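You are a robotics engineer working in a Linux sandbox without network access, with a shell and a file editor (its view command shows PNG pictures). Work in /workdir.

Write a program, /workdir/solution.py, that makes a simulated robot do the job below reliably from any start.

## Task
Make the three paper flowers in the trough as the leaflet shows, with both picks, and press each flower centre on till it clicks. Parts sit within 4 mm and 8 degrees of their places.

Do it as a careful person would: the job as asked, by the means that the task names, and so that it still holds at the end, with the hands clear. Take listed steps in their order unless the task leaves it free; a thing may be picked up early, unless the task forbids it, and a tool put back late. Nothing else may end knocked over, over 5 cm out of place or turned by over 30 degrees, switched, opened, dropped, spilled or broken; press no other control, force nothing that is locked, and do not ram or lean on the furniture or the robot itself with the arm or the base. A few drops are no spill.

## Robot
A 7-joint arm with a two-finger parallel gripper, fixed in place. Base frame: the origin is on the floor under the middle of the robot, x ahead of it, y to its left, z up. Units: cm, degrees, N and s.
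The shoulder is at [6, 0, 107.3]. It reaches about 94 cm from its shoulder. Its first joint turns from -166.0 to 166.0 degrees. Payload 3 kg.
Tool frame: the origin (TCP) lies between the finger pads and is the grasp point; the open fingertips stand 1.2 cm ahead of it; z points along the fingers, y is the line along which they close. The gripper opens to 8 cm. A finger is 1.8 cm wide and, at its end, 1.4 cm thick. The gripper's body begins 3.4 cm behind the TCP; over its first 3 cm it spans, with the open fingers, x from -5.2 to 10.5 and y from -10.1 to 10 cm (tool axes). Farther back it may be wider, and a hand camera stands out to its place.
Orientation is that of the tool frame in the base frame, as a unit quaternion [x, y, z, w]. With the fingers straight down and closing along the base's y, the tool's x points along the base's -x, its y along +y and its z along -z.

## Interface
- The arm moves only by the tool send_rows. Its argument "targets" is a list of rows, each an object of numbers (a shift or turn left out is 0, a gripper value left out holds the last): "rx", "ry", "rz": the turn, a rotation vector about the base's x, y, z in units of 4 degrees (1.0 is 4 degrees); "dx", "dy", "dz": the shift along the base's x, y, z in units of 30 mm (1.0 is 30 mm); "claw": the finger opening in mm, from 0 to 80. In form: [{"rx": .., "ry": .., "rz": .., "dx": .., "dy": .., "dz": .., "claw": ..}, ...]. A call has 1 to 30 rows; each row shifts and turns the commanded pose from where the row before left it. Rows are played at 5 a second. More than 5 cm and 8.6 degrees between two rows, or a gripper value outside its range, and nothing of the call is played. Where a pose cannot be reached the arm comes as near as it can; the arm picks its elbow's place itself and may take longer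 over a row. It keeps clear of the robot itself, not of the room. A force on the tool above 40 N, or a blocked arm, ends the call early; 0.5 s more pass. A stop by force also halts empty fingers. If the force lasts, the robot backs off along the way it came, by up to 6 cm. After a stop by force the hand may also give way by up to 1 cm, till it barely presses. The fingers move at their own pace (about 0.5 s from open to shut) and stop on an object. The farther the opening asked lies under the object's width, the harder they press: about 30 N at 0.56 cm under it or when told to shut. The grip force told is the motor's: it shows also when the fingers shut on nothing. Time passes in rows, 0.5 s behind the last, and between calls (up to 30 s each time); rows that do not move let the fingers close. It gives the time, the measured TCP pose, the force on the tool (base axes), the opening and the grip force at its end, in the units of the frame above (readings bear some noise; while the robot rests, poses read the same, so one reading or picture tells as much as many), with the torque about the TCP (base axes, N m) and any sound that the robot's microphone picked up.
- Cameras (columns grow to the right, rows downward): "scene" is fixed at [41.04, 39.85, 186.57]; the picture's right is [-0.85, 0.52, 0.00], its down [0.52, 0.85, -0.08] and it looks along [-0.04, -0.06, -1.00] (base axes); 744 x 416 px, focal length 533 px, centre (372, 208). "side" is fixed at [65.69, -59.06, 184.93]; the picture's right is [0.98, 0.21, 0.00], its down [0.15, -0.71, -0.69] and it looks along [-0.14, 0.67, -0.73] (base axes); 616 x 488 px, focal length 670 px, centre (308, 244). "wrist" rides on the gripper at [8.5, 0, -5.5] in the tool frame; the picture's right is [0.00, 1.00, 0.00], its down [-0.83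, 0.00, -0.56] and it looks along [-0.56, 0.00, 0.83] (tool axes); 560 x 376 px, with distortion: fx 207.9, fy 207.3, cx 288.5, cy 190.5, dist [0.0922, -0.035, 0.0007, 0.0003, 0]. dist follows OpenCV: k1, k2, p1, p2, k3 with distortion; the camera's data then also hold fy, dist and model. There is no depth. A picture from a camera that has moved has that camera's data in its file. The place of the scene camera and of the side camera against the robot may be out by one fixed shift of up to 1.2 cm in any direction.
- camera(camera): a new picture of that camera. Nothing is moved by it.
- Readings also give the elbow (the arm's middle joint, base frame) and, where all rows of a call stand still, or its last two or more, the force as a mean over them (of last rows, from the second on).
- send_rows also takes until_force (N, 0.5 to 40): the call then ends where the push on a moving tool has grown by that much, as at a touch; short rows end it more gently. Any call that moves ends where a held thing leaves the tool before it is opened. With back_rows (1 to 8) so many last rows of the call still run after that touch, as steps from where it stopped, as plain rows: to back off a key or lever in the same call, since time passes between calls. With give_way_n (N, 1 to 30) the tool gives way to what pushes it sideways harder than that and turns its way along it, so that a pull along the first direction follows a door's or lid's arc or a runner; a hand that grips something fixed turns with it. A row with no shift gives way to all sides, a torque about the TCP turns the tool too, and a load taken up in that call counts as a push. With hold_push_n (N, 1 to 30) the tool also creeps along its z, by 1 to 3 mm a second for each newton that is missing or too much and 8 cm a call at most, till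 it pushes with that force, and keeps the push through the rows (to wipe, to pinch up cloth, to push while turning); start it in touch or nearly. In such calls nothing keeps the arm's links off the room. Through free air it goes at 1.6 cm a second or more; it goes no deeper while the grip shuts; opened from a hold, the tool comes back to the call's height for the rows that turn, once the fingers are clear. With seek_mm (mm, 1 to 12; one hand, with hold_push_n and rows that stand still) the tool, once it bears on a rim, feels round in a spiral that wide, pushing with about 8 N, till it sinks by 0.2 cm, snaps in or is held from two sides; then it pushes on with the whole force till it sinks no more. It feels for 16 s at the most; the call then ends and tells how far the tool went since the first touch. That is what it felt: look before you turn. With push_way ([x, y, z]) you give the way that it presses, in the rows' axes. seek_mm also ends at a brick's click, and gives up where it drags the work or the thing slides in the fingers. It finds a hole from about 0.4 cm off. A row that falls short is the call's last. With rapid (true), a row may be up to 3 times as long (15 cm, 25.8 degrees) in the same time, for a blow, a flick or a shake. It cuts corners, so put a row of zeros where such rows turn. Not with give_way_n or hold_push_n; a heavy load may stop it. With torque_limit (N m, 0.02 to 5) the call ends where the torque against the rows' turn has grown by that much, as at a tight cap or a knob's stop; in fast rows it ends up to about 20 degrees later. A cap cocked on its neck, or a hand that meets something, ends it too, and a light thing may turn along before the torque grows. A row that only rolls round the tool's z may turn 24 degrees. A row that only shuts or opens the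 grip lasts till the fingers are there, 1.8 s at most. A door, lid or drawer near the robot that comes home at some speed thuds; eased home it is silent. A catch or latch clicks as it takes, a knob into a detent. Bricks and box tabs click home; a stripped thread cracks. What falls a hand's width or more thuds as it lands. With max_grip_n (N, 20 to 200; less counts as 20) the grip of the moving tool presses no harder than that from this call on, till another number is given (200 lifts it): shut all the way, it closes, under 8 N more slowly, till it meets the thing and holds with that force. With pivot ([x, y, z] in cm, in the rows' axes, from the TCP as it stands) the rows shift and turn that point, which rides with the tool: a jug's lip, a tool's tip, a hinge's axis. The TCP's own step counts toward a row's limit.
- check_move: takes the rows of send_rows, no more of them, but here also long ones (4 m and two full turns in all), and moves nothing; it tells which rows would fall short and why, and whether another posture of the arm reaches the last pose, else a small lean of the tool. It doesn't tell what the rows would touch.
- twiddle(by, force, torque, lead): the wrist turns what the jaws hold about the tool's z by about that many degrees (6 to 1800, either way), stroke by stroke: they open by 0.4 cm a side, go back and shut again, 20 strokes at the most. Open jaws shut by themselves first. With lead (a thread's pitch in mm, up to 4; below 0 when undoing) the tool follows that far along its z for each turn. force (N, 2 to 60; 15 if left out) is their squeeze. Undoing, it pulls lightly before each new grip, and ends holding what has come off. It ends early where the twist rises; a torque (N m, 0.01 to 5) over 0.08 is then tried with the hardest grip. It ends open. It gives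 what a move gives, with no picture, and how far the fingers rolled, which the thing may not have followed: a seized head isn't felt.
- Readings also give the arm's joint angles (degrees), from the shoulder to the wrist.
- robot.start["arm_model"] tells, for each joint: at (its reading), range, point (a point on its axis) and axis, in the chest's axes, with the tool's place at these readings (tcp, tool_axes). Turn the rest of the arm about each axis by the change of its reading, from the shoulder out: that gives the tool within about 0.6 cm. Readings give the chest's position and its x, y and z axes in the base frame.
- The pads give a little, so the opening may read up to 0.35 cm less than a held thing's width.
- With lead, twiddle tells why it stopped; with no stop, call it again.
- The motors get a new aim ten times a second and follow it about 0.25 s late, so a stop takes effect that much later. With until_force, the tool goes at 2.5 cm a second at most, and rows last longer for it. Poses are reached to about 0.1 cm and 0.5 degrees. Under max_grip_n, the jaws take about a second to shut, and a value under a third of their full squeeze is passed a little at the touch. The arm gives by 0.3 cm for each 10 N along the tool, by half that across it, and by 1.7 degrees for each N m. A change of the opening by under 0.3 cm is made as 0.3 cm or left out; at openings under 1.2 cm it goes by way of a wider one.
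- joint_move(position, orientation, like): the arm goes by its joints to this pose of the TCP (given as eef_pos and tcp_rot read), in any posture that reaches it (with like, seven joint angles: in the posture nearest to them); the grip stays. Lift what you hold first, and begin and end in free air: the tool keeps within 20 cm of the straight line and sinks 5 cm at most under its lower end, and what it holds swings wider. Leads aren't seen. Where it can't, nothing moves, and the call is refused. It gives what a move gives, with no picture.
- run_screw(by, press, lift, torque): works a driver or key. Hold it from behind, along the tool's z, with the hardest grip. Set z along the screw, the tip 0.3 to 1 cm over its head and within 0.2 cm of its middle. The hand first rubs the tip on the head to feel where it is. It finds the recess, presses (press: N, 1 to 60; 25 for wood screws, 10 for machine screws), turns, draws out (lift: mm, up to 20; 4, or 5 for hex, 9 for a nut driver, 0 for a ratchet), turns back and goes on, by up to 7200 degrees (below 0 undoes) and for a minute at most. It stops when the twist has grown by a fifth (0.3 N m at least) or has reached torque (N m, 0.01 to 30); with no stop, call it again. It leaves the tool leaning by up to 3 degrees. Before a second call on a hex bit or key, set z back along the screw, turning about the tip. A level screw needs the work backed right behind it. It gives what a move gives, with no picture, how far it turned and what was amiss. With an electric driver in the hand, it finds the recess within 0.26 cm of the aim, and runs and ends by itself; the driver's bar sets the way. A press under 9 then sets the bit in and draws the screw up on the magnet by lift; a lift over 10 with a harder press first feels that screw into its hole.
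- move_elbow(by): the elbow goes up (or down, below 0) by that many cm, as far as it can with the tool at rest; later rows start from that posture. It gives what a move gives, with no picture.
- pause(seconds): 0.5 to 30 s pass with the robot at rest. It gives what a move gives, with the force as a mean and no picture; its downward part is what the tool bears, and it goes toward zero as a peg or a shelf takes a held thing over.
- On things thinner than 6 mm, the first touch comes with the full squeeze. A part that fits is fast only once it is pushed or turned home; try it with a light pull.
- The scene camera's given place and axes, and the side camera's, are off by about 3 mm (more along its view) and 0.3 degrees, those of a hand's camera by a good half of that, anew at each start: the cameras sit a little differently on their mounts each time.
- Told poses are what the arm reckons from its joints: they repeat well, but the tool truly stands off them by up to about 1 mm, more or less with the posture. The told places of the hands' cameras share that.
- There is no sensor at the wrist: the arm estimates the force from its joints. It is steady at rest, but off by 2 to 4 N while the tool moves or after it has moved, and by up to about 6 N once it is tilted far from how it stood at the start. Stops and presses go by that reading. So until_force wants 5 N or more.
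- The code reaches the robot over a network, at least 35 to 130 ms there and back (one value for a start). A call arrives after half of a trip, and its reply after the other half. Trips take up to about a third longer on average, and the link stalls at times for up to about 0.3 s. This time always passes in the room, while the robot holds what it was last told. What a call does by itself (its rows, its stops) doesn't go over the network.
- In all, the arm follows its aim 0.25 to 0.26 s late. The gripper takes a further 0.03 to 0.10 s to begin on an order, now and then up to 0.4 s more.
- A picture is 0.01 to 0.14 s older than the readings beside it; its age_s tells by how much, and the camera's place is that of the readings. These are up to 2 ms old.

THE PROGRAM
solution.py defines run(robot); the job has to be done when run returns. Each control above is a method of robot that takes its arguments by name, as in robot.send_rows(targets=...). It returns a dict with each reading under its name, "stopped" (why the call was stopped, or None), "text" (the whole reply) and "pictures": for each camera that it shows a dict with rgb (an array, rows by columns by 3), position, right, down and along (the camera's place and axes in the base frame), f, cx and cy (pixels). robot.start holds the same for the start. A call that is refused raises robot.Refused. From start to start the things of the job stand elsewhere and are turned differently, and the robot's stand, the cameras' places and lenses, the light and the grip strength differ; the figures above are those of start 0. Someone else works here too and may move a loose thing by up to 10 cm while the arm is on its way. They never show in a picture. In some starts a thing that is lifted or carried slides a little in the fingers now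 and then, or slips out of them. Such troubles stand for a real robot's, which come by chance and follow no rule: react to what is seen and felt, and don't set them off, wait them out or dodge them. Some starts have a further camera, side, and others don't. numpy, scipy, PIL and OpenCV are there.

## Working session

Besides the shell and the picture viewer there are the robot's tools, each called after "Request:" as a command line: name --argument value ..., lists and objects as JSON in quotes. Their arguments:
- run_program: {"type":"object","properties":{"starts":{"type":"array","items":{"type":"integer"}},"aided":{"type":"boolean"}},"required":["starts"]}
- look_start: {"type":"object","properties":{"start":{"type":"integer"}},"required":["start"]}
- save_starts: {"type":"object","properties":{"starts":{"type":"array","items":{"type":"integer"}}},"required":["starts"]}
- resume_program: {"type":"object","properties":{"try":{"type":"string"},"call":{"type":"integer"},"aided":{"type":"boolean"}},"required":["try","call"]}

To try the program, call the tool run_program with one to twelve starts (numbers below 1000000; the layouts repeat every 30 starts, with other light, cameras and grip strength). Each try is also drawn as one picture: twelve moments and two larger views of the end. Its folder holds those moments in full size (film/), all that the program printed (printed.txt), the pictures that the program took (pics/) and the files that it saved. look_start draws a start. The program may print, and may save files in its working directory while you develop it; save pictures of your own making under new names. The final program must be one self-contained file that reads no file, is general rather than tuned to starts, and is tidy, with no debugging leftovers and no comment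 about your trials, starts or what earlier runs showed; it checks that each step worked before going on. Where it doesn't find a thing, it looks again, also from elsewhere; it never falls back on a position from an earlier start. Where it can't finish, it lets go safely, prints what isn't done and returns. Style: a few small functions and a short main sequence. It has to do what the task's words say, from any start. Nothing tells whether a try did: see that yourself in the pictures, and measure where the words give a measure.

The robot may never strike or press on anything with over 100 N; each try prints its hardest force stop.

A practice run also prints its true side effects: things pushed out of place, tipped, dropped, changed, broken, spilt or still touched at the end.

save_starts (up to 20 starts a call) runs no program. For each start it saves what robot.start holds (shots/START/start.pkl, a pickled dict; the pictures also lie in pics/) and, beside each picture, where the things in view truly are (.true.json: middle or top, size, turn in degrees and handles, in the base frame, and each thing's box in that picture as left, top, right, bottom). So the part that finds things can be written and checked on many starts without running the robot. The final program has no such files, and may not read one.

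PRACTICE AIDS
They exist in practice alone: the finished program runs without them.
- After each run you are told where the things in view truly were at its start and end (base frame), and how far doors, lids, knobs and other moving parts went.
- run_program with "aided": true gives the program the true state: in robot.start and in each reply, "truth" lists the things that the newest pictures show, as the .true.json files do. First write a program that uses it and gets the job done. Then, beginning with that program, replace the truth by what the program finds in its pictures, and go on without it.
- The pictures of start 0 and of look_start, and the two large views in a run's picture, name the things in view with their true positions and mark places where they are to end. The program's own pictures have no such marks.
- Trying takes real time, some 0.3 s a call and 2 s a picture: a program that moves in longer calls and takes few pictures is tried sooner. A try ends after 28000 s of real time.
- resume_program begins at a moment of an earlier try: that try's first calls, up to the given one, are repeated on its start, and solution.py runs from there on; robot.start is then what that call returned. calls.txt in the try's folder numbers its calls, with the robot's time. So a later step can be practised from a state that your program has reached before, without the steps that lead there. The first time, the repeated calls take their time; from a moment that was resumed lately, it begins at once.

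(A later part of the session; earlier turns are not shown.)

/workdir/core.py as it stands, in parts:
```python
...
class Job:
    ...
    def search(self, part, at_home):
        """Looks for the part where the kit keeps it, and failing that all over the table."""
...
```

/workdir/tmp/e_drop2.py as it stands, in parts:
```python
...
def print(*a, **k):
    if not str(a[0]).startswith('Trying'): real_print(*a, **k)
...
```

```bash
cd /workdir && sed -n 1,330p src/e_job.py
```

```text
# ---------------------------------------------------------------- the job

def vantage(point, height, swing=0.0):
    """An upright hand at this height, with the point in the clear part of the camera's picture."""
    heading = bearing(point[:3] - SHOULDER) + swing
    position = carry(shift(*point[:2]) @ turn(z=heading), [8.5 - 0.45 * (height + 5.5 - TABLE), 0, height])
    out = position[:2] - SHOULDER[:2]
    reach = np.clip(norm(out), 32, 75)
    return hand_at([*(SHOULDER[:2] + out * reach / norm(out)), max(height, 82 + norm(out) - reach)], heading)


def has_slipped(before, after):
    """Tells whether two poses of a part in the hand differ by more than a measurement does."""
    return norm((after - before)[:3, 3]) > 0.2 or norm(turn_of(after @ inv(before))) > 6


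class Job:
    """What is known about the table, and the steps that change it."""

    def __init__(self, robot):
        self.robot, self.arm = robot, Arm(robot)
        self.trough, self.leaflet, self.racks = make_trough(), make_leaflet(), make_racks()
        self.rack_tray, self.peg_tray = make_tray(), make_tray()
        self.parts = make_parts(self.trough)
        self.done = []
        self.held = self.hold = self.first_hold = self.origin = None

    # ---- keeping clear

    def obstacles(self, near, without=()):
        things = [self.trough, self.leaflet, self.racks, self.rack_tray, self.peg_tray] + self.parts
        boxes = [carry(thing.pose, thing.solid) for thing in things if thing.local is not None and thing not in without]
        pegs = carry(self.peg_tray.pose, PEGS[:0 if self.peg_tray in without else None])
        pegs = pegs[norm(pegs.mean(1)[:, :2] - near[:2], axis=1) > 1.2]
        boxes = np.vstack(boxes + [pegs, [TABLE_TOP - (0, 0, 0.9)]])
        return boxes[norm(near[:2].clip(boxes.min(1)[:, :2], boxes.max(1)[:, :2]) - near[:2], axis=1) < 25]

    def floors(self):
        """The table and the trays' floors, which the fingertips may come close to."""
        return np.array([TABLE_TOP] + [carry(tray.pose, FLOOR) for tray in (self.rack_tray, self.peg_tray)])

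    def is_free(self, poses, margin):
        """Tells whether the open hand, with what it holds, keeps that far from everything in these poses."""
        body = bounds(hand_shape(8))
        body = np.r_[body, carry(self.hold, self.held.solid)] if self.held else body
        return all(clearance(carry(pose, body), np.r_[self.obstacles(pose[:3, 3]), self.floors()]) > margin
                   for pose in poses)

    def travel(self, pose, gap=None):
        """Goes up, across above everything, and down to the pose."""
        arm = self.arm
        hang = 1.2 if self.held is None else max(self.hold[2, 3], 1.2)
        if norm((pose - arm.aim)[:2, 3]) + norm(turn_of(pose @ inv(arm.aim))) / 5 > 0.5:
            for height in OVER_ALL + hang + np.arange(0, 16, 3):
                start, end = (raised(stop, max(height - stop[2, 3], 0)) for stop in (arm.aim, pose))
                if self.is_free(path(start, end), 0.8):
                    break
            if start[2, 3] > arm.aim[2, 3] + 0.2:
                arm.go(start)
            arm.go(end, gap)
        if not np.allclose(arm.aim, pose, atol=0.01):
            arm.go(pose, gap)

    def keep_low(self, goal):
        """Carries a part toward the goal without rising, as far as the way is free. So it has less far to fall."""
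        start = end = self.arm.aim
        for pose in path(start, raised(goal, (start - goal)[2, 3]), 2):
            if strain(pose) > strain(start) + 1 or not self.is_free([raised(pose, z) for z in (0, 4, 8)], 1):
                break
            end = pose
        if norm((end - start)[:3, 3]) > 2:
            self.arm.go(end)

    def beside(self, hand):
        """A pose to one side of this one, as low as is safe: a picture from each of the two tells depth."""
        for height, y in itertools.product(range(0, 16, 2), (7, -7, 4, -4)):
            pose, over = raised(hand @ shift(y=y), height), raised(hand, height)
            if self.is_free(path(pose, over) + [pose, raised(pose, 4)], 1) and self.arm.reaches(pose):
                break
        return pose, over

    def easiest(self, hands, gap, without, limit=12.0, slack=0.0, load=(), move=None):
        """Of these poses of the hand, the one that is easiest to reach from above: (cost, pose)."""
        best, body = (limit, None), np.array([*bounds(hand_shape(gap)), *load])
        for cost, hand in sorted(((max(strain(h), strain(raised(h, 15))), h) for h in hands), key=lambda c: c[0]):
            if cost < best[0]:
                stops = [hand] if move is None else [hand, move @ hand]
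                swept = np.vstack([carry(raised(stop, z), body) for stop in stops for z in (slack, 2, 4, 7)])
                room = clearance(swept, self.obstacles(hand[:3, 3], without))
                cost += max(1.2 - room, 0) + 40 * max(0.2 - room, 0)
                if cost < best[0] and min(room, clearance(swept, self.floors())) > 0.05 and self.arm.reaches(hand):
                    best = cost, hand
        return best if best[1] is not None else (np.inf, None)

    def plan_release(self, part, hold, slack=0.0):
        """The hand's pose for letting the part go. Leaves and rings may slide the last of the way down the stem."""
        if tilt_of(hold) < (155 if part.kind == 'centre' else 120):
            return np.inf, None
        seat, plans = level(part.base.pose @ part.seat), []
        drops = {'leaves': np.arange(max(part.depth - 3.1 - hold[2, 3], 0), part.depth - 1.3, 0.7),
                 'ring': (0.1, 0.55, 0.8)}
        for k, drop in enumerate(drops.get(part.kind, [0])):
            hands = [raised(seat, drop) @ spin @ inv(hold) for spin in part.spins()]
            cost, hand = self.easiest(hands, part.width + 0.8, (part, part.base.host and part.base),
                                      slack=slack * (part.kind != 'ring'))
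            plans.append((cost + k * (1 if part.kind == 'ring' else 0.5), hand))
        return min(plans, key=lambda plan: plan[0])

    def plan_set_down(self, part, hold):
        """The hand's pose for putting a part on a free spot of the racks' tray, from where it is easy to take.

        A stem or a pick is laid so that a leaning hand can take it. The others are set as upright as can be.
        """
        def error(lean):
            tilt = tilt_of(hand_at((0, 0, 0), 0, lean) @ hold)
            return abs(tilt - 90) if laid else max(tilt - 10, 0)

        laid = part.base is self.trough
        lean = min(range(-43, 23), key=lambda lean: error(lean) + 0.1 * abs(lean))
        corners = np.vstack([*carry(hold, np.vstack(part.pieces)), hand_shape(0)[0]])
        height = 0.7 - carry(hand_at((0, 0, 0), 0, lean), corners)[:, 2].min()
        spots = carry(self.racks.pose, [(x, y, height) for x in (-6, 0, 6) for y in (5, 10)])
        hands = [hand_at(spot, heading, lean) for spot in spots for heading in range(0, 360, 24)]
        if laid:
            hands = [hand for hand in hands if strain(hand_at(hand[:3, 3], bearing((hand @ hold)[:3, 2]), -43)) < 3]
        cost, hand = self.easiest(hands, part.width + 0.8, (part,), load=carry(hold, part.solid))
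        return cost + 10 + 0.2 * min(max(error(lean) - 10, 0), 30), hand

    def plan_grasp(self, part):
        """The hand's pose in the part's frame with which both taking and placing it are easiest: (cost, pose)."""
        best, slack = (35.0, None), 0.5 * (tilt_of(part.pose) > 50)
        for extra, hands in part.grasps():
            cost, hand = self.easiest(hands, part.width + 0.8, (part,), min(best[0] - extra - 0.3, 16), slack)
            if hand is not None:
                placing = self.plan_release(part, inv(hand) @ part.pose)[0]
                if placing == np.inf and part.kind in WHEN_LYING:
                    placing = self.plan_set_down(part, inv(hand) @ part.pose)[0]
                best = min(best, (extra + cost + placing, hand), key=lambda plan: plan[0])
        note('plan', part, best)
        return (np.inf, None) if best[1] is None else (best[0], inv(part.pose) @ best[1])

    # ---- finding things

    def look_at(self, point, height, swing=0.0):
        poses = [vantage(point, z, swing) for z in range(height, 126, 2)]
        free = (pose for pose in poses if self.is_free([pose, raised(pose, 4), raised(pose, 8)], 1))
        self.travel(next(free, poses[-1]), None if self.held else 8)
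        return self.arm.look()

    def mask(self, view, things):
        """The pixels that these things cover, as far as it is known where they are."""
        covered = [view.silhouette(thing.solid, thing.pose) for thing in things if thing.local is not None]
        return grown(np.any(covered + [view.hidden], axis=0), 1)

    def read_table(self, view):
        """Finds both trays and the trough in one picture; tells whether all are there."""
        trays = sorted(find_trays(view), key=lambda pose: -max(self.rack_match(view, pose)[0], 0))
        if len(trays) != 2:
            return False
        for tray, pose in zip((self.rack_tray, self.peg_tray), trays):
            tray.put(pose)
            tray.home = pose[:3, 3]
        middle, trays = (trays[0] + trays[1])[:3, 3] / 2, [(self.rack_tray.pieces, pose) for pose in trays]
        ignore = np.any([view.silhouette(*tray) for tray in trays], axis=0)
        rests = [shift(z=TABLE) @ turn(z=angle) for angle in range(0, 360, 15)]
        score, pose = find(view, self.trough, rests, middle, 25, FLAT, ignore)
        if score < 0.12:
            return False
        self.trough.put(pose)
        note('table', self, view)
        return True

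    def rack_match(self, view, tray):
        return max((slide(view, self.racks, tray @ turn(z=angle), 1) for angle in (0, 180)), key=lambda match: match[0])

    def survey(self):
        """Looks over the table, which lies under the scene camera, from high up."""
        scene = self.robot.start['pictures']['scene']
        middle = np.array(scene['position']) + np.multiply(scene['along'], scene['position'][2] - TABLE)
        for reach, swing, height in (38, 0, 113), (38, 0, 122), (48, 0, 120), (40, 15, 120), (40, -15, 120):
            heading = bearing(middle - SHOULDER) + swing
            pose = hand_at(carry(shift(*SHOULDER[:2]) @ turn(z=heading), (reach, 0, height)), heading)
            self.arm.swing_to(pose)
            self.arm.go(pose, 8)
            error, share = mount_error(self.arm.look(), self.arm.gap)
            self.arm.mount_error += error * (share > 0.5)
            if self.read_table(self.arm.look()):
                self.find_leaflet()
                return self.find_trough()
        raise Trouble('the trays and the trough were not all found')

    def find_leaflet(self):
        """It stands behind the trays, and the hand has to keep clear of it."""
        middle = (self.rack_tray.pose + self.peg_tray.pose)[:3, 3] / 2
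        away = bearing(middle - SHOULDER)
        point = middle + carry(turn(z=away), (20, 0, 0))
        rests = [shift(z=TABLE) @ turn(z=away - angle) @ turn(x=59.3) for angle in range(50, 131, 8)]
        for height, swing in (104, 0), (106, -30), (106, 30), (112, 0):
            view = self.look_at(point, height, swing)
            ignore = self.mask(view, [self.trough, self.racks])
            score, pose = find(view, self.leaflet, rests, point, 30, FLAT, ignore)
            note('leaflet', self, view, score, pose)
            if score > 0.45:
                return self.leaflet.put(pose)
        raise Trouble('the leaflet was not found')

    def find_trough(self):
        """Looks at the trough from close by. Once its holes are filled, it is taken to face the same way as before."""
        trough = self.trough
        for height, swing in (97, 0), (104, 0), (100, 35), (100, -35):
            view = self.look_at(trough.pose[:3, 3], height, swing)
            angles = range(-60, 61, 12) if self.done else range(0, 360, 15)
            rests = [placed_at(trough.pose @ turn(z=angle), [0, 0, TABLE]) for angle in angles]
            rough = find(view, trough, rests, trough.pose[:3, 3], 18, FLAT, self.mask(view, [self.leaflet]))[1]
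            fits = [fit(trough, pose @ shift(x) @ turn(z=flip), [view], FLAT) for pose in (trough.pose, rough)
                    for x in (-1, 0, 1) for flip in ((0,) if self.done else (0, 180)) if pose is not None]
            score, pose = max(((merit(view, trough, *result), result[0]) for result in fits), key=lambda m: m[0])
            note('trough', self, view, score, pose)
            if score > 0.25 - 0.008 * len(self.done):
                return trough.put(level(pose))
        raise Trouble('the trough was not found')

    def find_in_racks(self, swing):
        """Sees which picks and stems stand where in the racks."""
        view = self.look_at(self.rack_tray.pose[:3, 3], 101, swing)
        trays = [pose for pose in find_trays(view) if norm((pose - self.rack_tray.pose)[:3, 3]) < 20]
        pose, share = fit(self.racks, self.rack_match(view, (trays + [self.rack_tray.pose])[0])[1], [view], FLAT)
        note('racks', self, view, share, pose)
        if share < 0.5:
            raise Trouble('the racks were not found')
        self.racks.put(level(pose))
        self.rack_tray.put(level(pose))
        for part in self.loose(*self.racks.places):
            matches = [slide(view, part, self.racks.pose @ place, 0.2) for place in self.racks.places[part.kind]]
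            k = np.argmax([score for score, _ in matches])
            note('found', part, view, matches[k][0], matches[k][1])
            part.put(self.racks.pose @ self.racks.places[part.kind][k] if matches[k][0] > 0.12 else None)
        return view

    def find_on_pegs(self, swing):
        """Sees where the leaves and the petal rings are."""
        view = self.look_at(self.peg_tray.pose[:3, 3], 98, swing)
        for pose in find_trays(view):
            if norm((pose - self.peg_tray.pose)[:3, 3]) < 20:
                self.peg_tray.put(pose)
        ignore = ~view.silhouette(self.peg_tray.pieces, raised(self.peg_tray.pose, 0.5))
        ignore = ~grown(~ignore, 4) | self.mask(view, [self.trough] + self.done)
        for part in self.loose('leaves', 'ring'):
            rests = [shift(z=PEG_TOP) @ turn(z=angle) for angle in range(0, 360 // part.turns, 12)]
            score, pose = find(view, part, rests, self.peg_tray.pose[:3, 3], 22, FLAT, ignore)
            note('found', part, view, score, pose)
            part.put(level(pose) if score > 0.3 else None)
            ignore |= self.mask(view, [part]) if part.kind == 'leaves' else False

    def find_astray(self, part, point, masked):
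        """Looks for a part that stands or lies free near this point, from above and then from close by."""
        def views_of(place, height):
            views = [self.look_at(place, height, swing) for swing in (-35, 35)]
            return [view.hiding(self.mask(view, masked)) for view in views]

        views = views_of(point, 95)
        for other in self.loose('centre') if part.kind == 'centre' else [part]:
            score, pose = locate(other, views, point, 22)
            note('found', other, views[0], score, pose)
            if score > (0.1 if other is part else 0.3):
                other.put(pose)
        if part.local is not None:
            middle = carry(part.pose, part.middle)
            views = views_of(middle, 83)
            rests = sum(part.rests(), []) if part.kind == 'centre' else [part.pose @ turn(x) for x in (0, 180)]
            poses = [part.pose] + [shift(*(middle - carry(rest, part.middle))) @ rest for rest in rests]
            tilt = 1 if part.kind == 'centre' else 10
            pose, share = best_fit(part, poses, views, (0.5, 0.5, 0.5, tilt, tilt, 10), 1, frame=shift(*middle))
            note('close', part, views[-1], share, pose)
            part.put(None)
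            if share > 0.5 and max(merit(view, part, pose, share) for view in views) > 0.15:
                self.put_loose(part, pose)

    def put_loose(self, part, pose):
        """Takes a measured pose. Nearly upright counts as upright about the grip, and nothing lies under a floor."""
        if tilt_of(pose) < 8:
            pose = placed_at(level(pose), carry(pose, part.grip[:3, 3]) - level(pose)[:3, :3] @ part.grip[:3, 3])
        part.put(raised(pose, max(self.sunk(part, pose), 0)), part.host)

    def sunk(self, part, pose):
        """How far the part's lowest point lies under the table or the tray's floor."""
        points = carry(pose, np.vstack(part.pieces))
        low = points[points[:, 2].argmin()]
        return (TRAY_FLOOR if self.rack_tray.holds(low) or self.peg_tray.holds(low) else TABLE) - low[2]

    def loose(self, *kinds):
        return [part for part in self.parts if part.kind in (kinds or [part.kind]) and part not in self.done]

    def search(self, part, at_home):
        """Looks for the part where the kit keeps it, and failing that all over the table."""
        part.put(None)
        for swing in (0, 35) if at_home else ():
            self.find_on_pegs(swing) if part.kind in ('leaves', 'ring') else self.find_in_racks(swing)
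            if part.local is not None and part.kind != 'centre':
                return
            if part.kind == 'centre':
                break
        racks, trough, pegs = (thing.pose[:3, 3] for thing in (self.racks, self.trough, self.peg_tray))
        start = racks if part.last_place is None else part.last_place
        points = [(racks + trough) / 2, trough, (pegs + trough) / 2, pegs]
        points += list(carry(self.racks.pose, [(x, y, 0) for x in (-11, 11) for y in (-15, 9)]))
        masked = [self.leaflet] + self.done + [twin for twin in self.parts if twin.name == part.name and twin is not part]
        for more in [self.trough, self.racks], []:
            for point in sorted([start] + points, key=lambda point: norm(point - start)):
                self.find_astray(part, point, masked + more)
                if part.local is not None:
                    return
        raise Trouble(f'the {part.name} was not found')

    # ---- taking and placing

    def grip(self, part, grasp):
        """Looks at the part from the side and from just above, goes down to it and closes the jaws."""
        arm, views, lying = self.arm, [], tilt_of(part.pose) > 50
        hand, above = raised(part.pose @ grasp, 4), -9 if lying else {'pick': 2.5, 'stem': 5.2}.get(part.kind, -9)
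        aside, over = self.beside(hand)
        self.travel(aside, part.width + 0.8 + 1.5 * (part.kind in ('stem', 'leaves')))
        for stops in (), (over, hand):
            for stop in stops:
                arm.go(stop)
            views.append(arm.look())
            pose, share = fit_resting(part, part.pose, views, (0.4, 0.4, 0.2 if stops else 0.01, 1, 1, 5), above=above)
            note('close', part, views[-1], share, pose)
            if share < 0.35 or seen_share(views[-1], part, pose, above) < 0.25:
                part.put(None)
```

```bash
cd /workdir && sed -n '331,$p' src/e_job.py
```

```text
                raise Trouble(f'the {part.name} is no longer where it was')
            self.put_loose(part, pose)
        hand = part.pose @ grasp
        arm.go(raised(hand, 2), part.width + 0.8)
        arm.go(raised(hand, 0.5 * lying), step=1, until_force=12)
        arm.settle(raised(hand, 0.5 * lying))
        if lying:
            arm.play(path(arm.aim, hand, 0.08), until_force=5)
        if part.kind == 'ring':
            self.pinch(part)
        else:
            arm.jaws(part.width - 1.2, 30 if part.kind == 'centre' else 20)

    def pinch(self, ring):
        """Closes on the petal tips a little farther each time, until they are felt. A hard grip would crack them."""
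        arm, gap = self.arm, ring.width - 0.06
        for k in range(12):
            arm.jaws(gap)
            force = arm.reply['gripper_force']
            arm.jaws(max(arm.gap, gap - 0.18))
            if force + arm.reply['gripper_force'] > 0.9:
                return
            gap = np.clip(arm.gap - 0.06, gap - 0.03, gap)
            arm.jaws(ring.width + 0.5 + 0.13 * (k % 4))
        raise Trouble(f'the {ring.name} was not felt')

    def draw_tray(self, part, limit):
        """Draws the part's tray a little from its place, by the rim, if that brings the grasp's cost under limit."""
        tray = min(self.rack_tray, self.peg_tray, key=lambda tray: norm((tray.pose - part.pose)[:3, 3]))
        arm, start = self.arm, tray.pose
        riders = {thing: thing.pose for thing in [tray, self.racks] + self.loose() if thing.local is not None
                  and not thing.host and tray.holds(thing.pose[:3, 3])}
        hands = [start @ spin @ hand_at((x, 15.2, 1.75), heading)
                 for spin in tray.spins() for x in (0, -7, 7) for heading in (0, 180)]
        hand = self.easiest(hands, 2.2, [tray])[1]
        for angle in (180, 140, -140, 90, -90) if hand is not None else ():
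            place = tray.home + carry(turn(z=bearing(tray.home - SHOULDER) + angle), (3.8, 0, 0))
            move = shift(*(place - start[:3, 3])[:2])
            for thing, pose in riders.items():
                thing.put(move @ pose)
            room = clearance(carry(raised(tray.pose, 0.5), tray.solid), self.obstacles(place, riders))
            note('draw', angle, round(room, 1))
            if room > 0.3 and self.easiest([move @ hand], 2.2, riders)[0] < 12 and self.plan_grasp(part)[0] < limit:
                self.travel(raised(hand, 1), 2.2)
                arm.play(path(arm.aim, raised(hand, -0.3), 0.1), until_force=5)
                arm.play([raised(arm.aim, 0.1)])
                arm.jaws(0)
                arm.go(move @ arm.aim, step=0.4)
                arm.jaws(2.2)
                arm.go(raised(arm.aim, 4), step=1)
                return True
        for thing, pose in riders.items():
            thing.put(pose)
        return False

    def push_leaflet(self, part):
        """Pushes the leaflet back a little, at its foot, if the hand can then get at the part."""
        arm, start = self.arm, self.leaflet.pose
        back, side = bearing(start[:3, 1]), carry(inv(start), part.pose[:3, 3])[0]
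        hands = [hand_at(carry(start, (x * np.sign(side), 1.5, 1.8)), back + heading, lean)
                 for x in (16, 13, 10) for heading, lean in ((0, 12), (0, 22), (180, -35))]
        hand, move = self.easiest(hands, 0, ())[1], shift(*carry(turn(z=back), (4, 0, 0)))
        self.leaflet.put(move @ start)
        if hand is None or self.plan_grasp(part)[1] is None:
            self.leaflet.put(start)
            return False
        self.travel(raised(hand, 2), 0)
        arm.go(hand, step=1, until_force=12)
        arm.play(path(arm.aim, move @ hand, 0.3), until_force=15)
        arm.go(raised(hand, 2), step=1)
        self.find_leaflet()
        return True

    def drag(self, part):
        """Draws a part that the jaws cannot get round to a better spot, with the shut fingertips pressed on it."""
        arm, start, core = self.arm, part.pose, carry(part.pose, part.pieces[0])
        top, around = (*core.mean(0)[:2], core[:, 2].max()), self.obstacles(core[0], [part])[:-1]
        flat = level(start) if part.kind in ('leaves', 'ring') else start
        hands = [hand_at(top, heading, lean) @ shift(-0.92 * np.sign(lean), y, -1.15)
                 for heading in range(0, 360, 10) for lean in (0, 12, 22, -25, -35, -43) for y in (0, 0.6, -0.6)]
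        moves = [shift(*carry(turn(z=angle), (way, 0, 0))) for way in (4, 2.5) for angle in range(0, 360, 30)]
        sweeps = [[carry(shift(*t * move[:3, 3]) @ raised(start, 0.6), part.solid) for t in (0.5, 1)] for move in moves]
        options = []
        for k in np.argsort([-clearance(np.vstack(sweep), around) for sweep in sweeps])[:8]:
            part.put(raised(moves[k] @ flat, self.sunk(part, moves[k] @ flat)))
            hand = self.easiest(hands, 0, [part], 16, move=moves[k])[1]
            if hand is not None:
                options.append((self.plan_grasp(part)[0] + len(options), hand, moves[k]))
        part.put(start)
        if not options:
            raise Trouble(f'no room to take the {part.name}')
        _, hand, move = min(options, key=lambda option: option[0])
        self.travel(raised(hand, 3), 0)
        arm.settle(raised(hand, 0.5))
        arm.play(path(arm.aim, raised(hand, -1.2), 0.08), until_force=5)
        arm.play([raised(arm.aim, -0.15)])
        arm.play(path(arm.aim, move @ arm.aim, 0.3), until_force=12)
        arm.go(raised(arm.aim, 4), step=1)
        part.taken = True

    def take(self, part, grasp):
        """Grips the part and sees how it sits in the hand, while its height is still known; then lifts it."""
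        arm = self.arm
        self.grip(part, grasp)
        self.held, self.hold, self.origin = part, inv(arm.pose) @ part.pose, arm.aim
        self.hold[1, 3], part.taken, part.offset = inv(grasp)[1, 3], True, 0.0
        part.put(None)
        hold, share = best_fit(part, [shift(x) @ self.hold for x in (0, 0.3, -0.3)], [arm.look().from_tool()],
                               (0.1, 0.04, 0.005, 1, 0.3, 3), 0.6, frame=np.eye(4), reaches=CLOSE,
                               above=2.5 if part.base is self.trough else -9)
        note('rest', part, share, hold, self.hold)
        if share > 0.6:
            # Seen edge-on in the hand, a flat part is measured less well than it was from above.
            doubt = np.clip((self.hold - hold)[0, 3], -0.2, 0.2) * (0.55 if part.kind in ('leaves', 'ring') else 0)
            self.hold = shift(doubt) @ hold
        self.first_hold = self.hold
        if arm.gap < part.width - 0.7:
            raise Trouble(f'the jaws missed the {part.name}')
        arm.go(raised(arm.aim, 3.7), step=0.8)

    def see_held(self, view):
        """Measures how the part sits in the hand, where it may slide down or swivel between the pads."""
        part = self.held
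        pads = shift(*carry(self.first_hold, (0, 0, part.size[2]))) if part.kind == 'ring' else shift(z=0.6)
        swivels = {'centre': (0,), 'ring': (0, 10, -10, 20, -20, 33, -33)}.get(part.kind, (0, 10, -10, 20, -20))
        holds = [shift(z=z) @ pads @ turn(x, y) @ inv(pads) @ self.first_hold for z in (0, 0.3, 0.6, -0.3)
                 for y in swivels for x in ((0, 8, -8, 16, -16) if part.kind == 'pick' else (0,))]
        hold, share = best_fit(part, holds, [view.from_tool()], (0.005, 0.04, 0.2, 2, 3 if any(swivels) else 0.3, 3),
                               0.6, 0.15, frame=pads, reaches=CLOSE)
        note('held', part, view, share, hold, self.hold)
        if share < 0.4 or self.arm.gap < max(part.width - 0.7, 0.3):
            raise Trouble(f'the {part.name} is not in the hand')
        self.hold = hold
        if has_slipped(self.first_hold, hold):
            self.first_hold = hold

    def see_base(self, part, views):
        """Measures where the trough is, and how the stem that takes the part leans; tells whether both were seen."""
        poses = [view.tool @ self.hold if self.held else part.pose for view in views]
        views = [view.hiding(view.silhouette(part.pieces, pose)) for view, pose in zip(views, poses)]
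        covers = [np.any([view.silhouette(p.pieces, p.pose) for p in self.done] + [view.hidden], 0) for view in views]
        bare = [view.hiding(cover) for view, cover in zip(views, covers)]
        pose, share = fit_resting(self.trough, raised(self.trough.pose, TABLE - self.trough.pose[2, 3]), bare,
                                  (0.3, 0.3, 0.1, 0.1, 0.1, 2), (8, 5, 3, 2) if self.trough.marks else (3, 2))
        note('base', self.trough, views[-1], share, pose)
        if share < 0.4 or seen_share(bare[-1], self.trough, pose) < 0.3:
            return False
        self.trough.put(level(pose))
        return self.see_stem(part.base, views) if part.base.host else True

    def see_stem(self, stem, views):
        """Measures how a stem leans in its hole, by its bare end or by its top ring, whichever is clearer."""
        upright, worn = self.trough.pose @ stem.seat, [part for part in self.done if part.base is stem]
        bare = max([4] + [part.seat[2, 3] + part.size[2] for part in worn]) - 0.2
        fits = [fit(stem, upright, views, (0.02, 0.02, 0.01, 1.5, 1.5, 0.01), above=bare, reaches=CLOSE)]
        for ring in worn[1:][-1:]:
            guide = Thing(ring.name, ring.colours, [carry(ring.local, piece) for piece in ring.pieces], 1)
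            fits.append(fit(guide, upright, views, (0.02, 0.02, 0.1, 1.5, 1.5, 4), reaches=CLOSE))
        pose, share = max(fits, key=lambda result: result[1])
        note('stem', stem, views[-1], share, pose)
        stem.put(upright @ turn(*turn_of(inv(upright) @ pose)[:2]), self.trough)
        return share > 0.25

    def mouth(self, part):
        """The part's pose where it begins to go into the trough or onto its stem."""
        return placed_at(self.trough.pose @ part.seat, carry(part.base.pose @ part.seat, (0, 0, part.depth)))

    def line_up(self, part, release, gap):
        """Brings the held part to gap above its place, by looks from the side and from above; gives the way down."""
        arm = self.arm
        self.keep_low(release)
        spin = level(inv(level(part.base.pose @ part.seat)) @ release @ self.hold)
        spin = placed_at(spin, np.zeros(3))
        way = gap + self.mouth(part)[2, 3] - (release @ self.hold)[2, 3]
        for _ in range(3):
            above = raised(self.mouth(part) @ spin, gap) @ inv(self.hold)
            aside = raised(above, max(OVER_ALL - self.mouth(part)[2, 3] - gap, 0)) @ shift(y=6)
            aside = min(aside, aside @ shift(y=-12), key=lambda pose: norm(pose[:3, 3] - SHOULDER))
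            self.travel(aside if tilt_of(aside) > 150 else vantage(self.trough.pose[:3, 3], 98))
            views = [arm.look()]
            self.see_held(views[0])
            if self.see_base(part, views):
                break
            self.find_trough()
        else:
            raise Trouble(f'the place of the {part.name} was not seen')
        self.travel(raised(self.mouth(part) @ spin, gap) @ inv(self.hold))
        arm.settle(arm.aim)
        for _ in range(5):
            views[1:] = [arm.look()]
            self.see_held(views[1])
            if not self.see_base(part, views):
                self.find_trough()
                raise Trouble(f'the place of the {part.name} was lost from sight')
            now, goal = views[1].tool @ self.hold, raised(self.mouth(part) @ spin, gap)
            miss, twist = (goal - now)[:3, 3], turn_of(goal @ inv(now))
            note('miss', miss, twist)
            if norm(miss[:2]) < 0.04 and norm(twist) < 2:
                break
            arm.settle((goal @ inv(now) if norm(twist) > 2 else shift(*miss)) @ arm.aim)
        else:
            miss[:] = 0
        return shift(*miss) @ arm.aim, way

    def put_in(self, part, release):
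        """Lowers the part into its place and lets go. After a miss it aims off along the camera's view."""
        arm = self.arm
        gap = 2.5 if part.kind == 'ring' else 1.0
        start, way = self.line_up(part, release, gap)
        arm.clicked = False
        if part.offset:
            start = shift(*carry(turn(z=heading_of(start)), (part.offset, 0, 0))) @ start
            arm.settle(start)
        if part.kind == 'ring':
            self.thread(part, raised(start, -gap))
            arm.go(raised(start, -way), step=0.4)
        elif not arm.play(path(arm.aim, raised(start, -way), 0.4), until_force=6):
            if start[2, 3] - arm.pose[2, 3] < min(way - 0.4, 2.5):
                arm.go(start, step=1)
                part.offset = 0.12 * (part.offset <= 0) - part.offset
                raise Trouble(f'the {part.name} did not go in')
            arm.play([raised(arm.aim, 0.2)])
        self.let_go(part)
        part.put(part.base.pose @ part.seat, part.base)

    def thread(self, ring, touch):
        """Eases a ring over its stem's tip. If it meets the tip, it swivels toward it in the light grip."""
        hold = self.hold
        for depth in 0.2, 0.45:
            self.arm.go(raised(touch, -depth), step=0.4)
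            self.see_held(self.arm.look())
            if has_slipped(hold, self.hold):
                ring.offset -= np.clip(turn_of(self.hold @ inv(hold))[1] / 100, -0.1, 0.1)
                raise Trouble(f'the {ring.name} did not go on')

    def set_down(self, part):
        """Puts the part on a free spot, to take it anew."""
        hand = self.plan_set_down(part, self.hold)[1]
        if hand is None:
            raise Trouble(f'no room to place the {part.name}')
        self.keep_low(hand)
        self.travel(raised(hand, 2))
        self.arm.play(path(self.arm.aim, hand, 0.3), until_force=6)
        part.put(self.arm.pose @ self.hold)
        self.let_go(part)

    def let_go(self, part):
        """Opens the jaws and lifts the hand. A petal may cling to a pad, so they open wide from a ring if they can."""
        arm, self.held = self.arm, None
        arm.jaws(part.width + 0.8)
        for gap in part.width + np.array((2.4, 1.6) if part.kind == 'ring' else ()):
            if self.easiest([arm.aim], gap, (part, part.base), 99, 0.25)[1] is not None:
                arm.jaws(gap)
                break
        arm.go(raised(arm.aim, 3), step=1)

    def press_home(self, part):
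        """Presses a centre on with the shut fingertips. In a grip it would slide, and they would meet the petals."""
        arm, top = self.arm, carry(part.pose, (0, 0, part.size[2] + 1.5))
        hands = [hand_at(top, heading, lean) for heading in range(0, 360, 15) for lean in (0, 10)]
        hand = self.easiest(hands, 0, (part, part.base))[1]
        if hand is None:
            raise Trouble(f'no room to press the {part.name}')
        self.travel(raised(hand, 2))
        arm.go(raised(hand, 2), 0)
        arm.settle(hand)
        while not arm.clicked and arm.reply['contact_force'][2] < 33 and hand[2, 3] - arm.pose[2, 3] < 1:
            arm.play([raised(arm.aim, -0.3)])
        arm.play(path(arm.aim, raised(hand, 2), 0.5))
        if not arm.clicked:
            raise Trouble(f'the {part.name} did not click')

    def measure(self, part):
        """Looks at a part that has been set, and notes how far it is turned; gives its height over its seat."""
        results, above = [], 2.5 if part.base is self.trough else -9
        for swing in 0, 40, -40:
            view = self.look_at(part.pose[:3, 3], 93, swing)
            self.see_base(part, [view])
            if part.kind == 'leaves':
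                view = view.hiding(view.silhouette(part.base.pieces[1:], part.base.pose))
            seat, spins = part.base.pose @ part.seat, (0, 12, -12, 24, -24) if part.turns else (0,)
            poses = [seat @ shift(z=z) @ turn(z=spin) for spin in spins for z in np.arange(0, part.depth, 0.6)]
            pose, share = best_fit(part, poses, [view], (0.05, 0.05, 0.2, 2, 2, 6), 0.6, above=above)
            note('check', part, view, share, pose)
            if share > (0.35 if swing else 0.45):
                height = (pose - seat)[2, 3]
                results.append((share + 0.15 * (height < 0.3), pose, seat, height))
                if height < 0.3:
                    break
        if not results:
            part.put(None)
            raise Trouble(f'the {part.name} is not in its place')
        _, pose, seat, height = max(results, key=lambda result: result[0])
        period = 360 / (part.turns or 1e9)
        part.angle = (bearing((inv(seat) @ pose)[:2, 0]) + period / 2) % period - period / 2
        part.put(pose if height > 0.3 else level(seat) @ turn(z=part.angle), part.base)
        return height

    def flower_angle(self, stem):
        """How far a flower is turned as a whole. Its large ring shows how it has turned since the last look."""
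        leaves, large, small = [part for part in self.done if part.base is stem]
        before = large.angle
        self.measure(large)
        for part in leaves, small:
            part.angle += large.angle - before
        return (max(leaves.angle, large.angle, small.angle) + min(leaves.angle, large.angle, small.angle)) / 2

    def turn_back(self, part, angle):
        """Turns a part on its seat. Leaves are turned by their stem, which is loose in the trough."""
        handle = part.base if part.kind == 'leaves' else part
        grips = [spin @ handle.grip @ hand_at((0, 0, 0), side) for spin in handle.spins() for side in (90, -90)]
        hand = self.easiest([level(handle.pose) @ grip for grip in grips], handle.width + 0.8, (part, part.base))[1]
        self.grip(handle, inv(level(handle.pose)) @ hand)
        axis = shift(*carry(handle.pose, (0, 0, handle.grip[2, 3])))
        self.arm.play([axis @ turn(z=a) @ inv(axis) @ self.arm.aim for a in np.linspace(0, angle, 8)])
        self.let_go(handle)

    def check(self, part):
        """Sees that the part sits in its place, and straightens it. Pressing a centre on may turn its flower."""
        for _ in range(4):
            height = self.measure(part)
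            if height > 0.3:
                raise Trouble(f'the {part.name} is not down')
            angle = self.flower_angle(part.base) if part.kind == 'centre' else part.angle
            note('sits', part.name, round(height, 2), round(angle, 1))
            if abs(angle) < {'pick': 90, 'ring': 4}.get(part.kind, 2.5):
                return
            self.turn_back(part, -angle)
        print(f'Not done well: the {part.name} may be turned')

    def recover(self):
        """After a step went wrong: keeps the part if it is seen in the hand, and otherwise opens the jaws."""
        part = self.held
        if part:
            try:
                self.see_held(self.arm.look())
            except Trouble:
                self.let_go(part)
        self.arm.go(raised(self.arm.aim, max(OVER_ALL + 4 - self.arm.aim[2, 3], 1)), step=1.5)

    def mount(self, part):
        """One step of the leaflet."""
        for attempt in range(9):
            try:
                if not self.held:
                    if not part.host:
                        self.search(part, attempt % 3 < 2 and not part.taken)
                    cost, grasp = self.plan_grasp(part)
                    if cost > 10 + 25 * part.taken and self.draw_tray(part, cost - 4):
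                        continue
                    if grasp is None:
                        self.push_leaflet(part) or self.drag(part)
                        continue
                    self.take(part, grasp)
                release = self.plan_release(part, self.hold, 0.25)[1]
                if release is None:
                    self.set_down(part)
                    continue
                self.put_in(part, release)
                if part.kind == 'centre' and not self.arm.clicked:
                    self.press_home(part)
                self.check(part)
                break
            except Trouble as trouble:
                print(f'Trying again: {trouble}')
                note('TROUBLE', trouble)
                self.recover()
        else:
            raise Trouble(f'the {part.name} could not be set')
        self.done.append(part)
        if part.base is self.trough:
            marks = self.trough.marks
            marks.pop(np.argmin([norm(mark.mean(0)[:2] - part.seat[:2, 3]) for mark in marks]))

    def withdraw(self):
        """Takes a held part back to where it came from, and lifts the hand clear."""
        if self.held:
            self.travel(raised(self.origin, 4))
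            self.arm.play(path(self.arm.aim, self.origin, 0.5), until_force=6)
            self.let_go(self.held)
        self.arm.go(raised(self.arm.aim, max(102 - self.arm.aim[2, 3], 0)))


def run(robot):
    job = Job(robot)
    try:
        job.survey()
        for part in job.parts:
            job.mount(part)
    except (Trouble, robot.Refused) as trouble:
        print(f'Not done ({trouble}):', ', '.join(part.name for part in job.parts if part not in job.done))
    try:
        job.withdraw()
    except (Trouble, robot.Refused) as trouble:
        print(f'The hand may not be clear: {trouble}')
```

```bash
cd /workdir && cat tmp/pinchplot.py; echo ------; cat tmp/ringstat.py | head -60; ls runs | tail -5; ls runs/043 | head -20
```

```text
import glob,re,sys,numpy as np,cv2
W=dict(pink=5.54,yellow=5.6,blue=5.42,white=4,orange=4,purple=3.87); P={c:[] for c in W}
for d in sorted(sum([glob.glob('runs/'+a+'*') for a in sys.argv[1:]],[])):
    try: L=open(d+'/log.txt').read().split('\n')
    except: continue
    for i,l in enumerate(L):
        m=re.search(r' rest (\w+) ring',l)
        if m:
            seq=[]
            for x in L[i-1:max(i-60,0):-1]:
                g=re.search(r' n(\d+) .*gap ([\d.]+) ([\d.]+)',x)
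                if not g or g.group(1)!='1': break
                seq.append((float(g.group(2)),float(g.group(3))))
            seq=seq[::-1]
            lost=any('not in the hand' in x for x in L[i:i+12]) and not any(x.startswith('DROP') for x in L[i:i+14])
            for k in range(0,len(seq)-1,3): P[m.group(1)].append((seq[k][0]-W[m.group(1)],seq[k][1],seq[k+1][1],k,lost and k==len(seq)-2))
im=np.full((900,1500,3),255,np.uint8)
for n,(c,pts) in enumerate(P.items()):
    ox,oy=500*(n%3),450*(n//3); X=lambda g:int(ox+330+g*600); Y=lambda f:int(oy+420-min(f,7.5)*52)
    for g in np.arange(-.5,.26,.1): cv2.line(im,(X(g),Y(0)),(X(g),Y(7.5)),(210,)*3); cv2.putText(im,'%.1f'%g,(X(g)-14,Y(0)+20),0,.4,(0,0,0))
    for f in range(8): cv2.line(im,(X(-.5),Y(f)),(X(.25),Y(f)),(210,)*3)
    cv2.putText(im,c,(ox+30,oy+22),0,.7,(0,0,0))
    for g,f,f2,k,lost in pts:
        cv2.circle(im,(X(max(g,-.5)),Y(f)),7 if lost else 3,(0,0,220) if k==0 else (220,0,0),1 if lost else -1)
cv2.imwrite('tmp/v.png',im)
------
import sys,glob,re,numpy as np
num=lambda s: np.array([float(x) for x in s.split()])
for d in sorted(sum([glob.glob('runs/'+a+'*') for a in sys.argv[1:]],[])):
    try: L=open(d+'/log.txt').read().split('\n')
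    except: continue
    out=[];me=''
    for i,l in enumerate(L):
        if l.startswith('table'): me=re.findall(r'\[([^\]]*)\]',l)[-1]
        m=re.search(r' rest (\w+) ring \S+ \[([^\]]*)\] change \[([^\]]*)\]',l)
        if m:
            z=[num(re.search(r'\[([^\]]*)\]',x).group(1))[2] for x in L[max(i-14,0):i] if ' close ' in x]
            # swivel at first descent
            sw=None;seen=False
            for x in L[i+1:i+70]:
                if x.startswith('miss'): seen=True; last=True
                elif ' held ' in x and seen:
                    nx=L[L.index(x,i)+1]
                    if ' base ' not in nx: sw=num(re.findall(r'\[([^\]]*)\]',x)[2])[1]; break
                if 'PLAN' in x: break
            out.append(f"{m.group(1)[:2]} {num(m.group(3))[0]:+.2f}/{z[-1]-76.3 if z else 0:+.2f}/{'-' if sw is None else '%+.0f'%sw}")
    print(d[5:].replace('_start',' '),'[',' '.join(me.split()),']',' '.join(out))
044_start113
044_start121
044_start127
044_start129
045_start103ls: cannot access 'runs/043': No such file or directory
```

```bash
cd /workdir && cat st.py; cat tmp/e_jaw.py; cat tmp/fails.py
```

```text
"""Summary of runs from their logs."""
import sys, glob, re, numpy as np
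num = lambda s: np.array([float(x) for x in s.split()])
for d in sorted(sum([glob.glob('runs/' + a + '*') for a in sys.argv[1:]], [])):
    L = open(d + '/log.txt').read().split('\n')
    print(d, '|', ' '.join(l[5:].replace(' ', '_', 1) + ';' for l in L if l.startswith('sits') and (abs(float(l.split()[-1])) > 3 or abs(float(l.split()[-2])) > 0.2)))
    n = 0
    for l in L:
        m = re.search(r' held .*change \[([^\]]*)\] \[([^\]]*)\]', l)
        if 'crack' in l or 'thud' in l or 'left the tool' in l or l.startswith('TROUBLE') or (m and (abs(num(m.group(1))[2]) > 0.15 or abs(num(m.group(2))).max() > 3.5)):
            n += 1
            if n < 9: print('   ', re.sub(r' +', ' ', re.sub(r'e\[.*gap|; the commanded.*', '', l.strip()))[:135])

def real_run(robot):
    arm = Arm(robot); rng = np.random.default_rng(0); Z = dict(dx=0)
    def g(v, n=1, **k):
        r = robot.send_rows(targets=[dict(claw=float(10 * v))] + [Z] * (n - 1), **k); return r['finger_gap']
    for name, force, up in ('f20 .86', 20, .86), ('f20 .35', 20, .35), ('f200 .86', 200, .86), ('f200 .35', 200, .35):
        out = []
        for k in range(22):
            a = g(3.94 + up, max_grip_n=force); b = g(3.94, max_grip_n=force); c = g(3.94, max_grip_n=force); out.append((a - 3.94 - up, b - 3.94, c - b))
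        out = np.array(out) * 100
        say(name); [say('  ', *['%+3.0f' % v for v in row]) for row in out.T]
import sys,glob,re,itertools
for d in sorted(glob.glob(f'runs/{sys.argv[1]}_*')):
    L=open(d+'/log.txt').read().split('\n')
    drops=[i for i,l in enumerate(L) if l.startswith('DROP')]
    for i,l in enumerate(L):
        if l.startswith('FAILED'):
            j=max([k for k in drops if k<i] or [0]); print(d[5:],L[j][:80],'lines',j,i)
            ev=[]
            for x in L[j:i]:
                if x.startswith('TROUBLE'): ev.append('T:'+x[8:].replace('the ','')[:40])
                elif 'PLAN' in x: ev.append('P'+' '.join(x.split()[-5:]).split(' ',0)[0].replace('heading ','h').replace(' lean ','l') if 'None' not in x else 'P-')
            print('    ',' | '.join(k+('*%d'%n if n>1 else '') for k,n in ((k,len(list(g))) for k,g in itertools.groupby(ev)))[:420])
            c=[x for x in L[j:i] if ' close ' in x or ' found ' in x and ' '.join(L[j].split()[1:3]) in x and 'None' not in x]
            for x in c[:1]+c[-1:]: print('      ',x[:140])
```

```bash
cd /workdir && cat runs/045_start103/log.txt | head -30; python3 tmp/pinchplot.py 04
```

```text
f20 .86
   +20  -1  -1  -1  -1  -1  +2  +2  +2  +2  -5  -5  -5  -5  -5  -1  -1  -1  -1  -1  -1  -1
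    +6  +6  +6  -5  -5  -2  -2  -2  -2  +2  +2  +2  +2  +2  +6  +6  -5  -5  -5  -5  -5  -5
    +0  +0  +0  +0  +0  +0  +0  +0  +0  +0  +0  +0  +0  +0  +0  +0  +0  +0  +0  +0  +0  +0
f20 .35
    -1  -1  -1  -1  -1  -1  -1  -1  -1  -1  -1  -1  -1  -1  -1  -1  -1  -1  -1  -1  -1  -1
    -5  -5  -5  -5  -5  -5  -5  -5  -5  -5  -5  -5  -5  -5  -5  -5  -5  -5  -5  -5  -5  -5
    +0  +0  +0  +0  +0  +0  +0  +0  +0  +0  +0  +0  +0  +0  +0  +0  +0  +0  +0  +0  +0  +0
f200 .86
    -1  -1  -1  -1  -1  -1  -1  -1  -1  -1  -1  -1  -1  -1  -1  -1  -1  -1  -1  -1  -1  -1
    -5  -5  -5  -5  -5  -5  -5  -5  -5  -5  -5  -5  -5  -5  -5  -5  -5  -5  -5  -5  -5  -5
    +0  +0  +0  +0  +0  +0  +0  +0  +0  +0  +0  +0  +0  +0  +0  +0  +0  +0  +0  +0  +0  +0
f200 .35
    -1  -1  -1  -1  -1  -1  -1  -1  -1  -1  -1  -1  -1  -1  -1  -1  -1  -1  -1  -1  -1  -1
    -5  -5  -5  -5  -5  -5  -5  -5  -5  -5  -5  -5  -5  -5  -5  -5  -5  -5  -5  -5  -5  -5
    +0  +0  +0  +0  +0  +0  +0  +0  +0  +0  +0  +0  +0  +0  +0  +0  +0  +0  +0  +0  +0  +0
```

View /workdir/tmp/v.png

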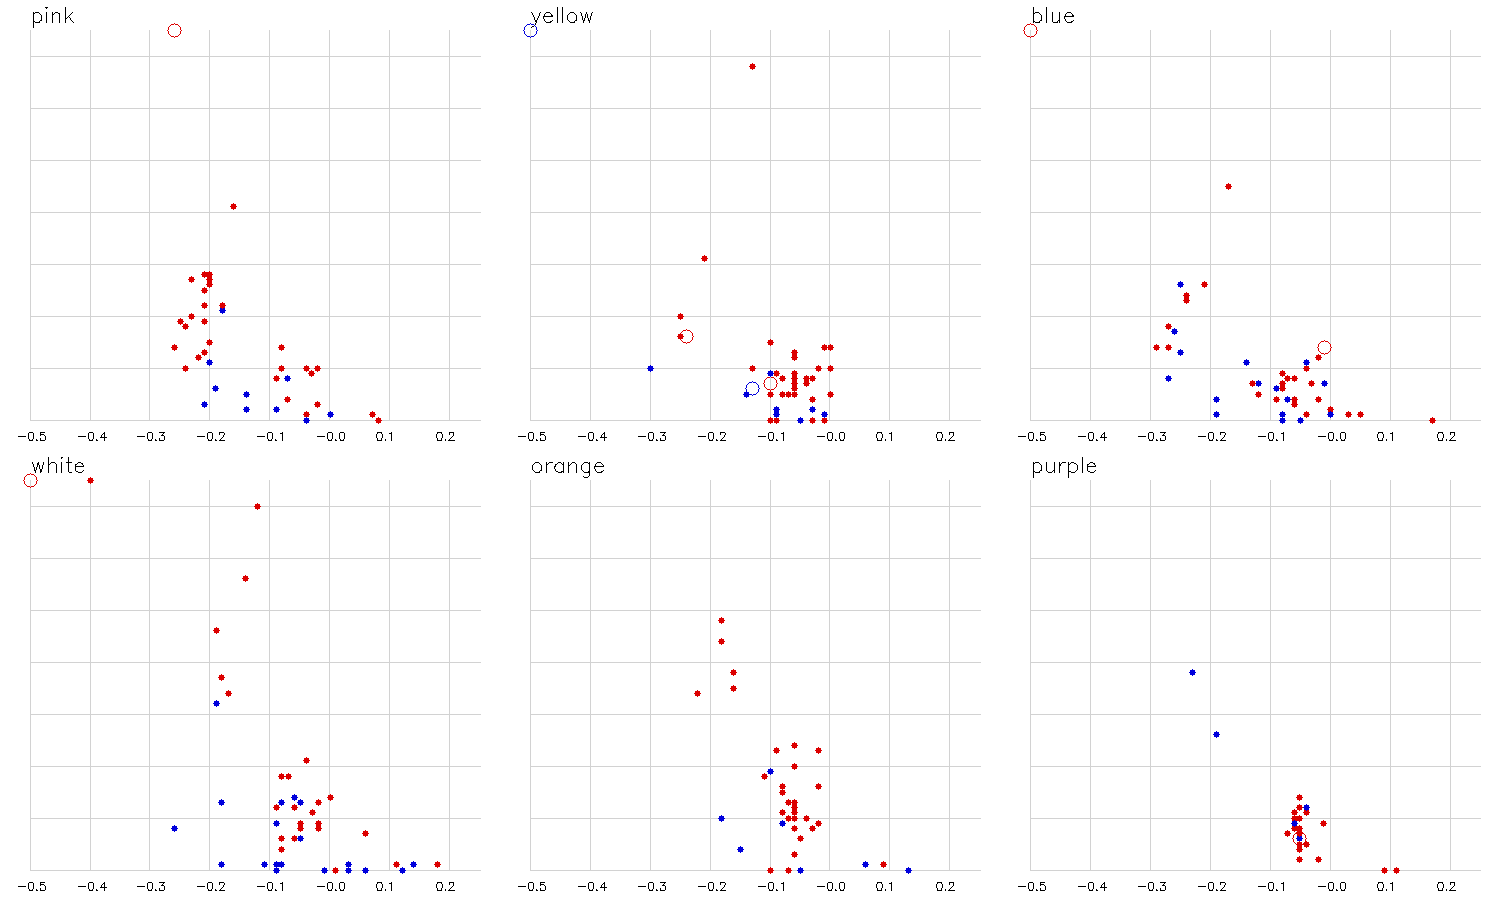

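```bash
cd /workdir && cat > tmp/heavy.py <<'E'
import glob,re,sys
for d in sorted(sum([glob.glob('runs/'+a+'*') for a in sys.argv[1:]],[])):
    try: L=open(d+'/log.txt').read().split('\n')
    except: continue
    for i,l in enumerate(L):
        m=re.search(r' rest (\w+) ring',l)
        if m:
            seq=[];j=i-1
            while True:
                g=re.search(r' n(\d+) .*F\[(.*?)\] gap ([\d.]+) ([\d.]+)(.*)',L[j])
                if not g or g.group(1)!='1': break
                seq.append((float(g.group(3)),float(g.group(4)),g.group(5)[:30])); j-=1
            if any(s[1]>5.5 for s in seq):
                c=[x for x in L[j-12:j] if ' close ' in x][-1:]
                print(d[5:],m.group(1),' '.join(f'{a}/{b}{c}' for a,b,c in seq[::-1])); print('     ',c[0][:150] if c else '', '\n     ',l[:150])
E
python3 tmp/heavy.py 03 04
```

```text
034_start21 white 3.6/28.7 3.62/3.3 stopped in row 1: the held th
       p109 close white ring 1.00 [36.3  46.44 76.35] yaw 14.3 tilt 0.2 | err [ 0.11 -0.16  0.08] yaw -0.7 true tilt 0 
       p110 rest white ring 0.59 [ 0.01 -0.    1.71] change [ 0.08 -0.    0.  ] | err [ 0.08 -0.23  0.08] yaw -0.4 true tilt 0
038_start64 pink 5.27/28.2 5.27/0.2
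       p87 close pink ring 1.00 [36.17 63.28 76.25] yaw 10.6 tilt 0.5 | err [ 0.08 -0.02 -0.07] yaw 0.6 true tilt 0 
       p88 rest pink ring 0.72 [ 0.1  -0.02  1.3 ] change [ 0.04 -0.02  0.  ] | err [ 0.06 -0.07 -0.07] yaw 0.6 true tilt 1
038_start84 blue 4.67/12.2 5.1/0.1 heard: crack
       p103 close blue ring 0.93 [48.93 66.43 76.36] yaw 31.9 tilt 0.2 | err [0.01 0.08 0.04] yaw -0.1 true tilt 0 
       p104 rest blue ring 0.54 [0.35 0.06 1.31] change [ 0.17 -0.03 -0.  ] | err [-0.01 -0.04  0.02] yaw -0.8 true tilt 0
042_start110 blue 4.8/14.3 5.34/0.1
       p107 close blue ring 0.93 [43.89 56.64 76.15] yaw 26.4 tilt 0.5 | err [-0.02  0.18 -0.17] yaw 0.4 true tilt 0 
       p108 rest blue ring 0.81 [-0.02  0.1   1.31] change [0.01 0.01 0.  ] | err [-0.    0.16 -0.17] yaw -0.6 true tilt 0
043_start122 white 3.88/7.0 3.81/4.6
       p108 close white ring 1.00 [31.1  56.88 76.29] yaw 19.3 tilt 0.2  
       p109 rest white ring 0.86 [0.07 0.   1.72] change [0.05 0.   0.  ] 
043_start126 white 3.49/18.5 3.91/0.1
       p109 close white ring 1.00 [32.77 53.55 76.21] yaw 12.0 tilt 0.3  
       p110 rest white ring 0.85 [ 0.04 -0.02  1.73] change [ 0.04 -0.02  0.  ] 
043_start131 yellow 5.47/6.8 5.33/1.2
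       p95 close yellow ring 1.00 [71.47 33.72 76.22] yaw 17.1 tilt 0.2  
       p96 rest yellow ring 0.71 [ 0.06 -0.01  1.34] change [ 0.05 -0.01  0.  ] 
044_start103 white 3.6/21.2 stops so far: 3, the hardest  3.82/1.4 stops so far: 3, the hardest 
       p207 close white ring 1.00 [36.49 53.47 76.3 ] yaw 19.6 tilt 0.5 | err [-0.   -0.03  0.02] yaw -0.4 true tilt 0 
       p208 rest white ring 0.73 [ 0.12 -0.    1.68] change [ 0.13 -0.    0.  ] | err [ 0.13 -0.02  0.02] yaw -0.1 true tilt 0
044_start105 pink 5.28/18.4 5.04/15.8
       p129 close pink ring 1.00 [40.86 61.3  76.27] yaw 15.5 tilt 0.5 | err [-0.03 -0.11 -0.05] yaw -0.5 true tilt 0 
       p130 rest pink ring 0.52 [ 0.02 -0.    1.39] change [-0.05 -0.   -0.  ] | err [ 0.01 -0.04 -0.05] yaw -0.6 true tilt 0
044_start110 white 3.86/5.6 stops so far: 1, the hardest  3.78/4.0 stops so far: 1, the hardest 
       p201 close white ring 1.00 [34.24 51.54 76.27] yaw 13.3 tilt 0.4 | err [-0.06 -0.06 -0.01] yaw -0.7 true tilt 0 
       p202 rest white ring 0.79 [0.11 0.   1.75] change [0.06 0.   0.  ] | err [-0.02 -0.12 -0.01] yaw -0.9 true tilt 0
044_start127 yellow 5.5/0.0 5.5/0.2 6.11/0.0 4.9/12.0 5.5/0.1
       p199 close yellow ring 1.00 [21.6  79.36 75.73] yaw 29.3 tilt 23.0 | err [0.07 0.04 0.07] yaw -2.7 true tilt 23 
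       p200 rest yellow ring 0.77 [-0.31  0.03  1.66] change [0.11 0.03 0.  ] | err [0.06 0.01 0.04] yaw -2.9 true tilt 22
```

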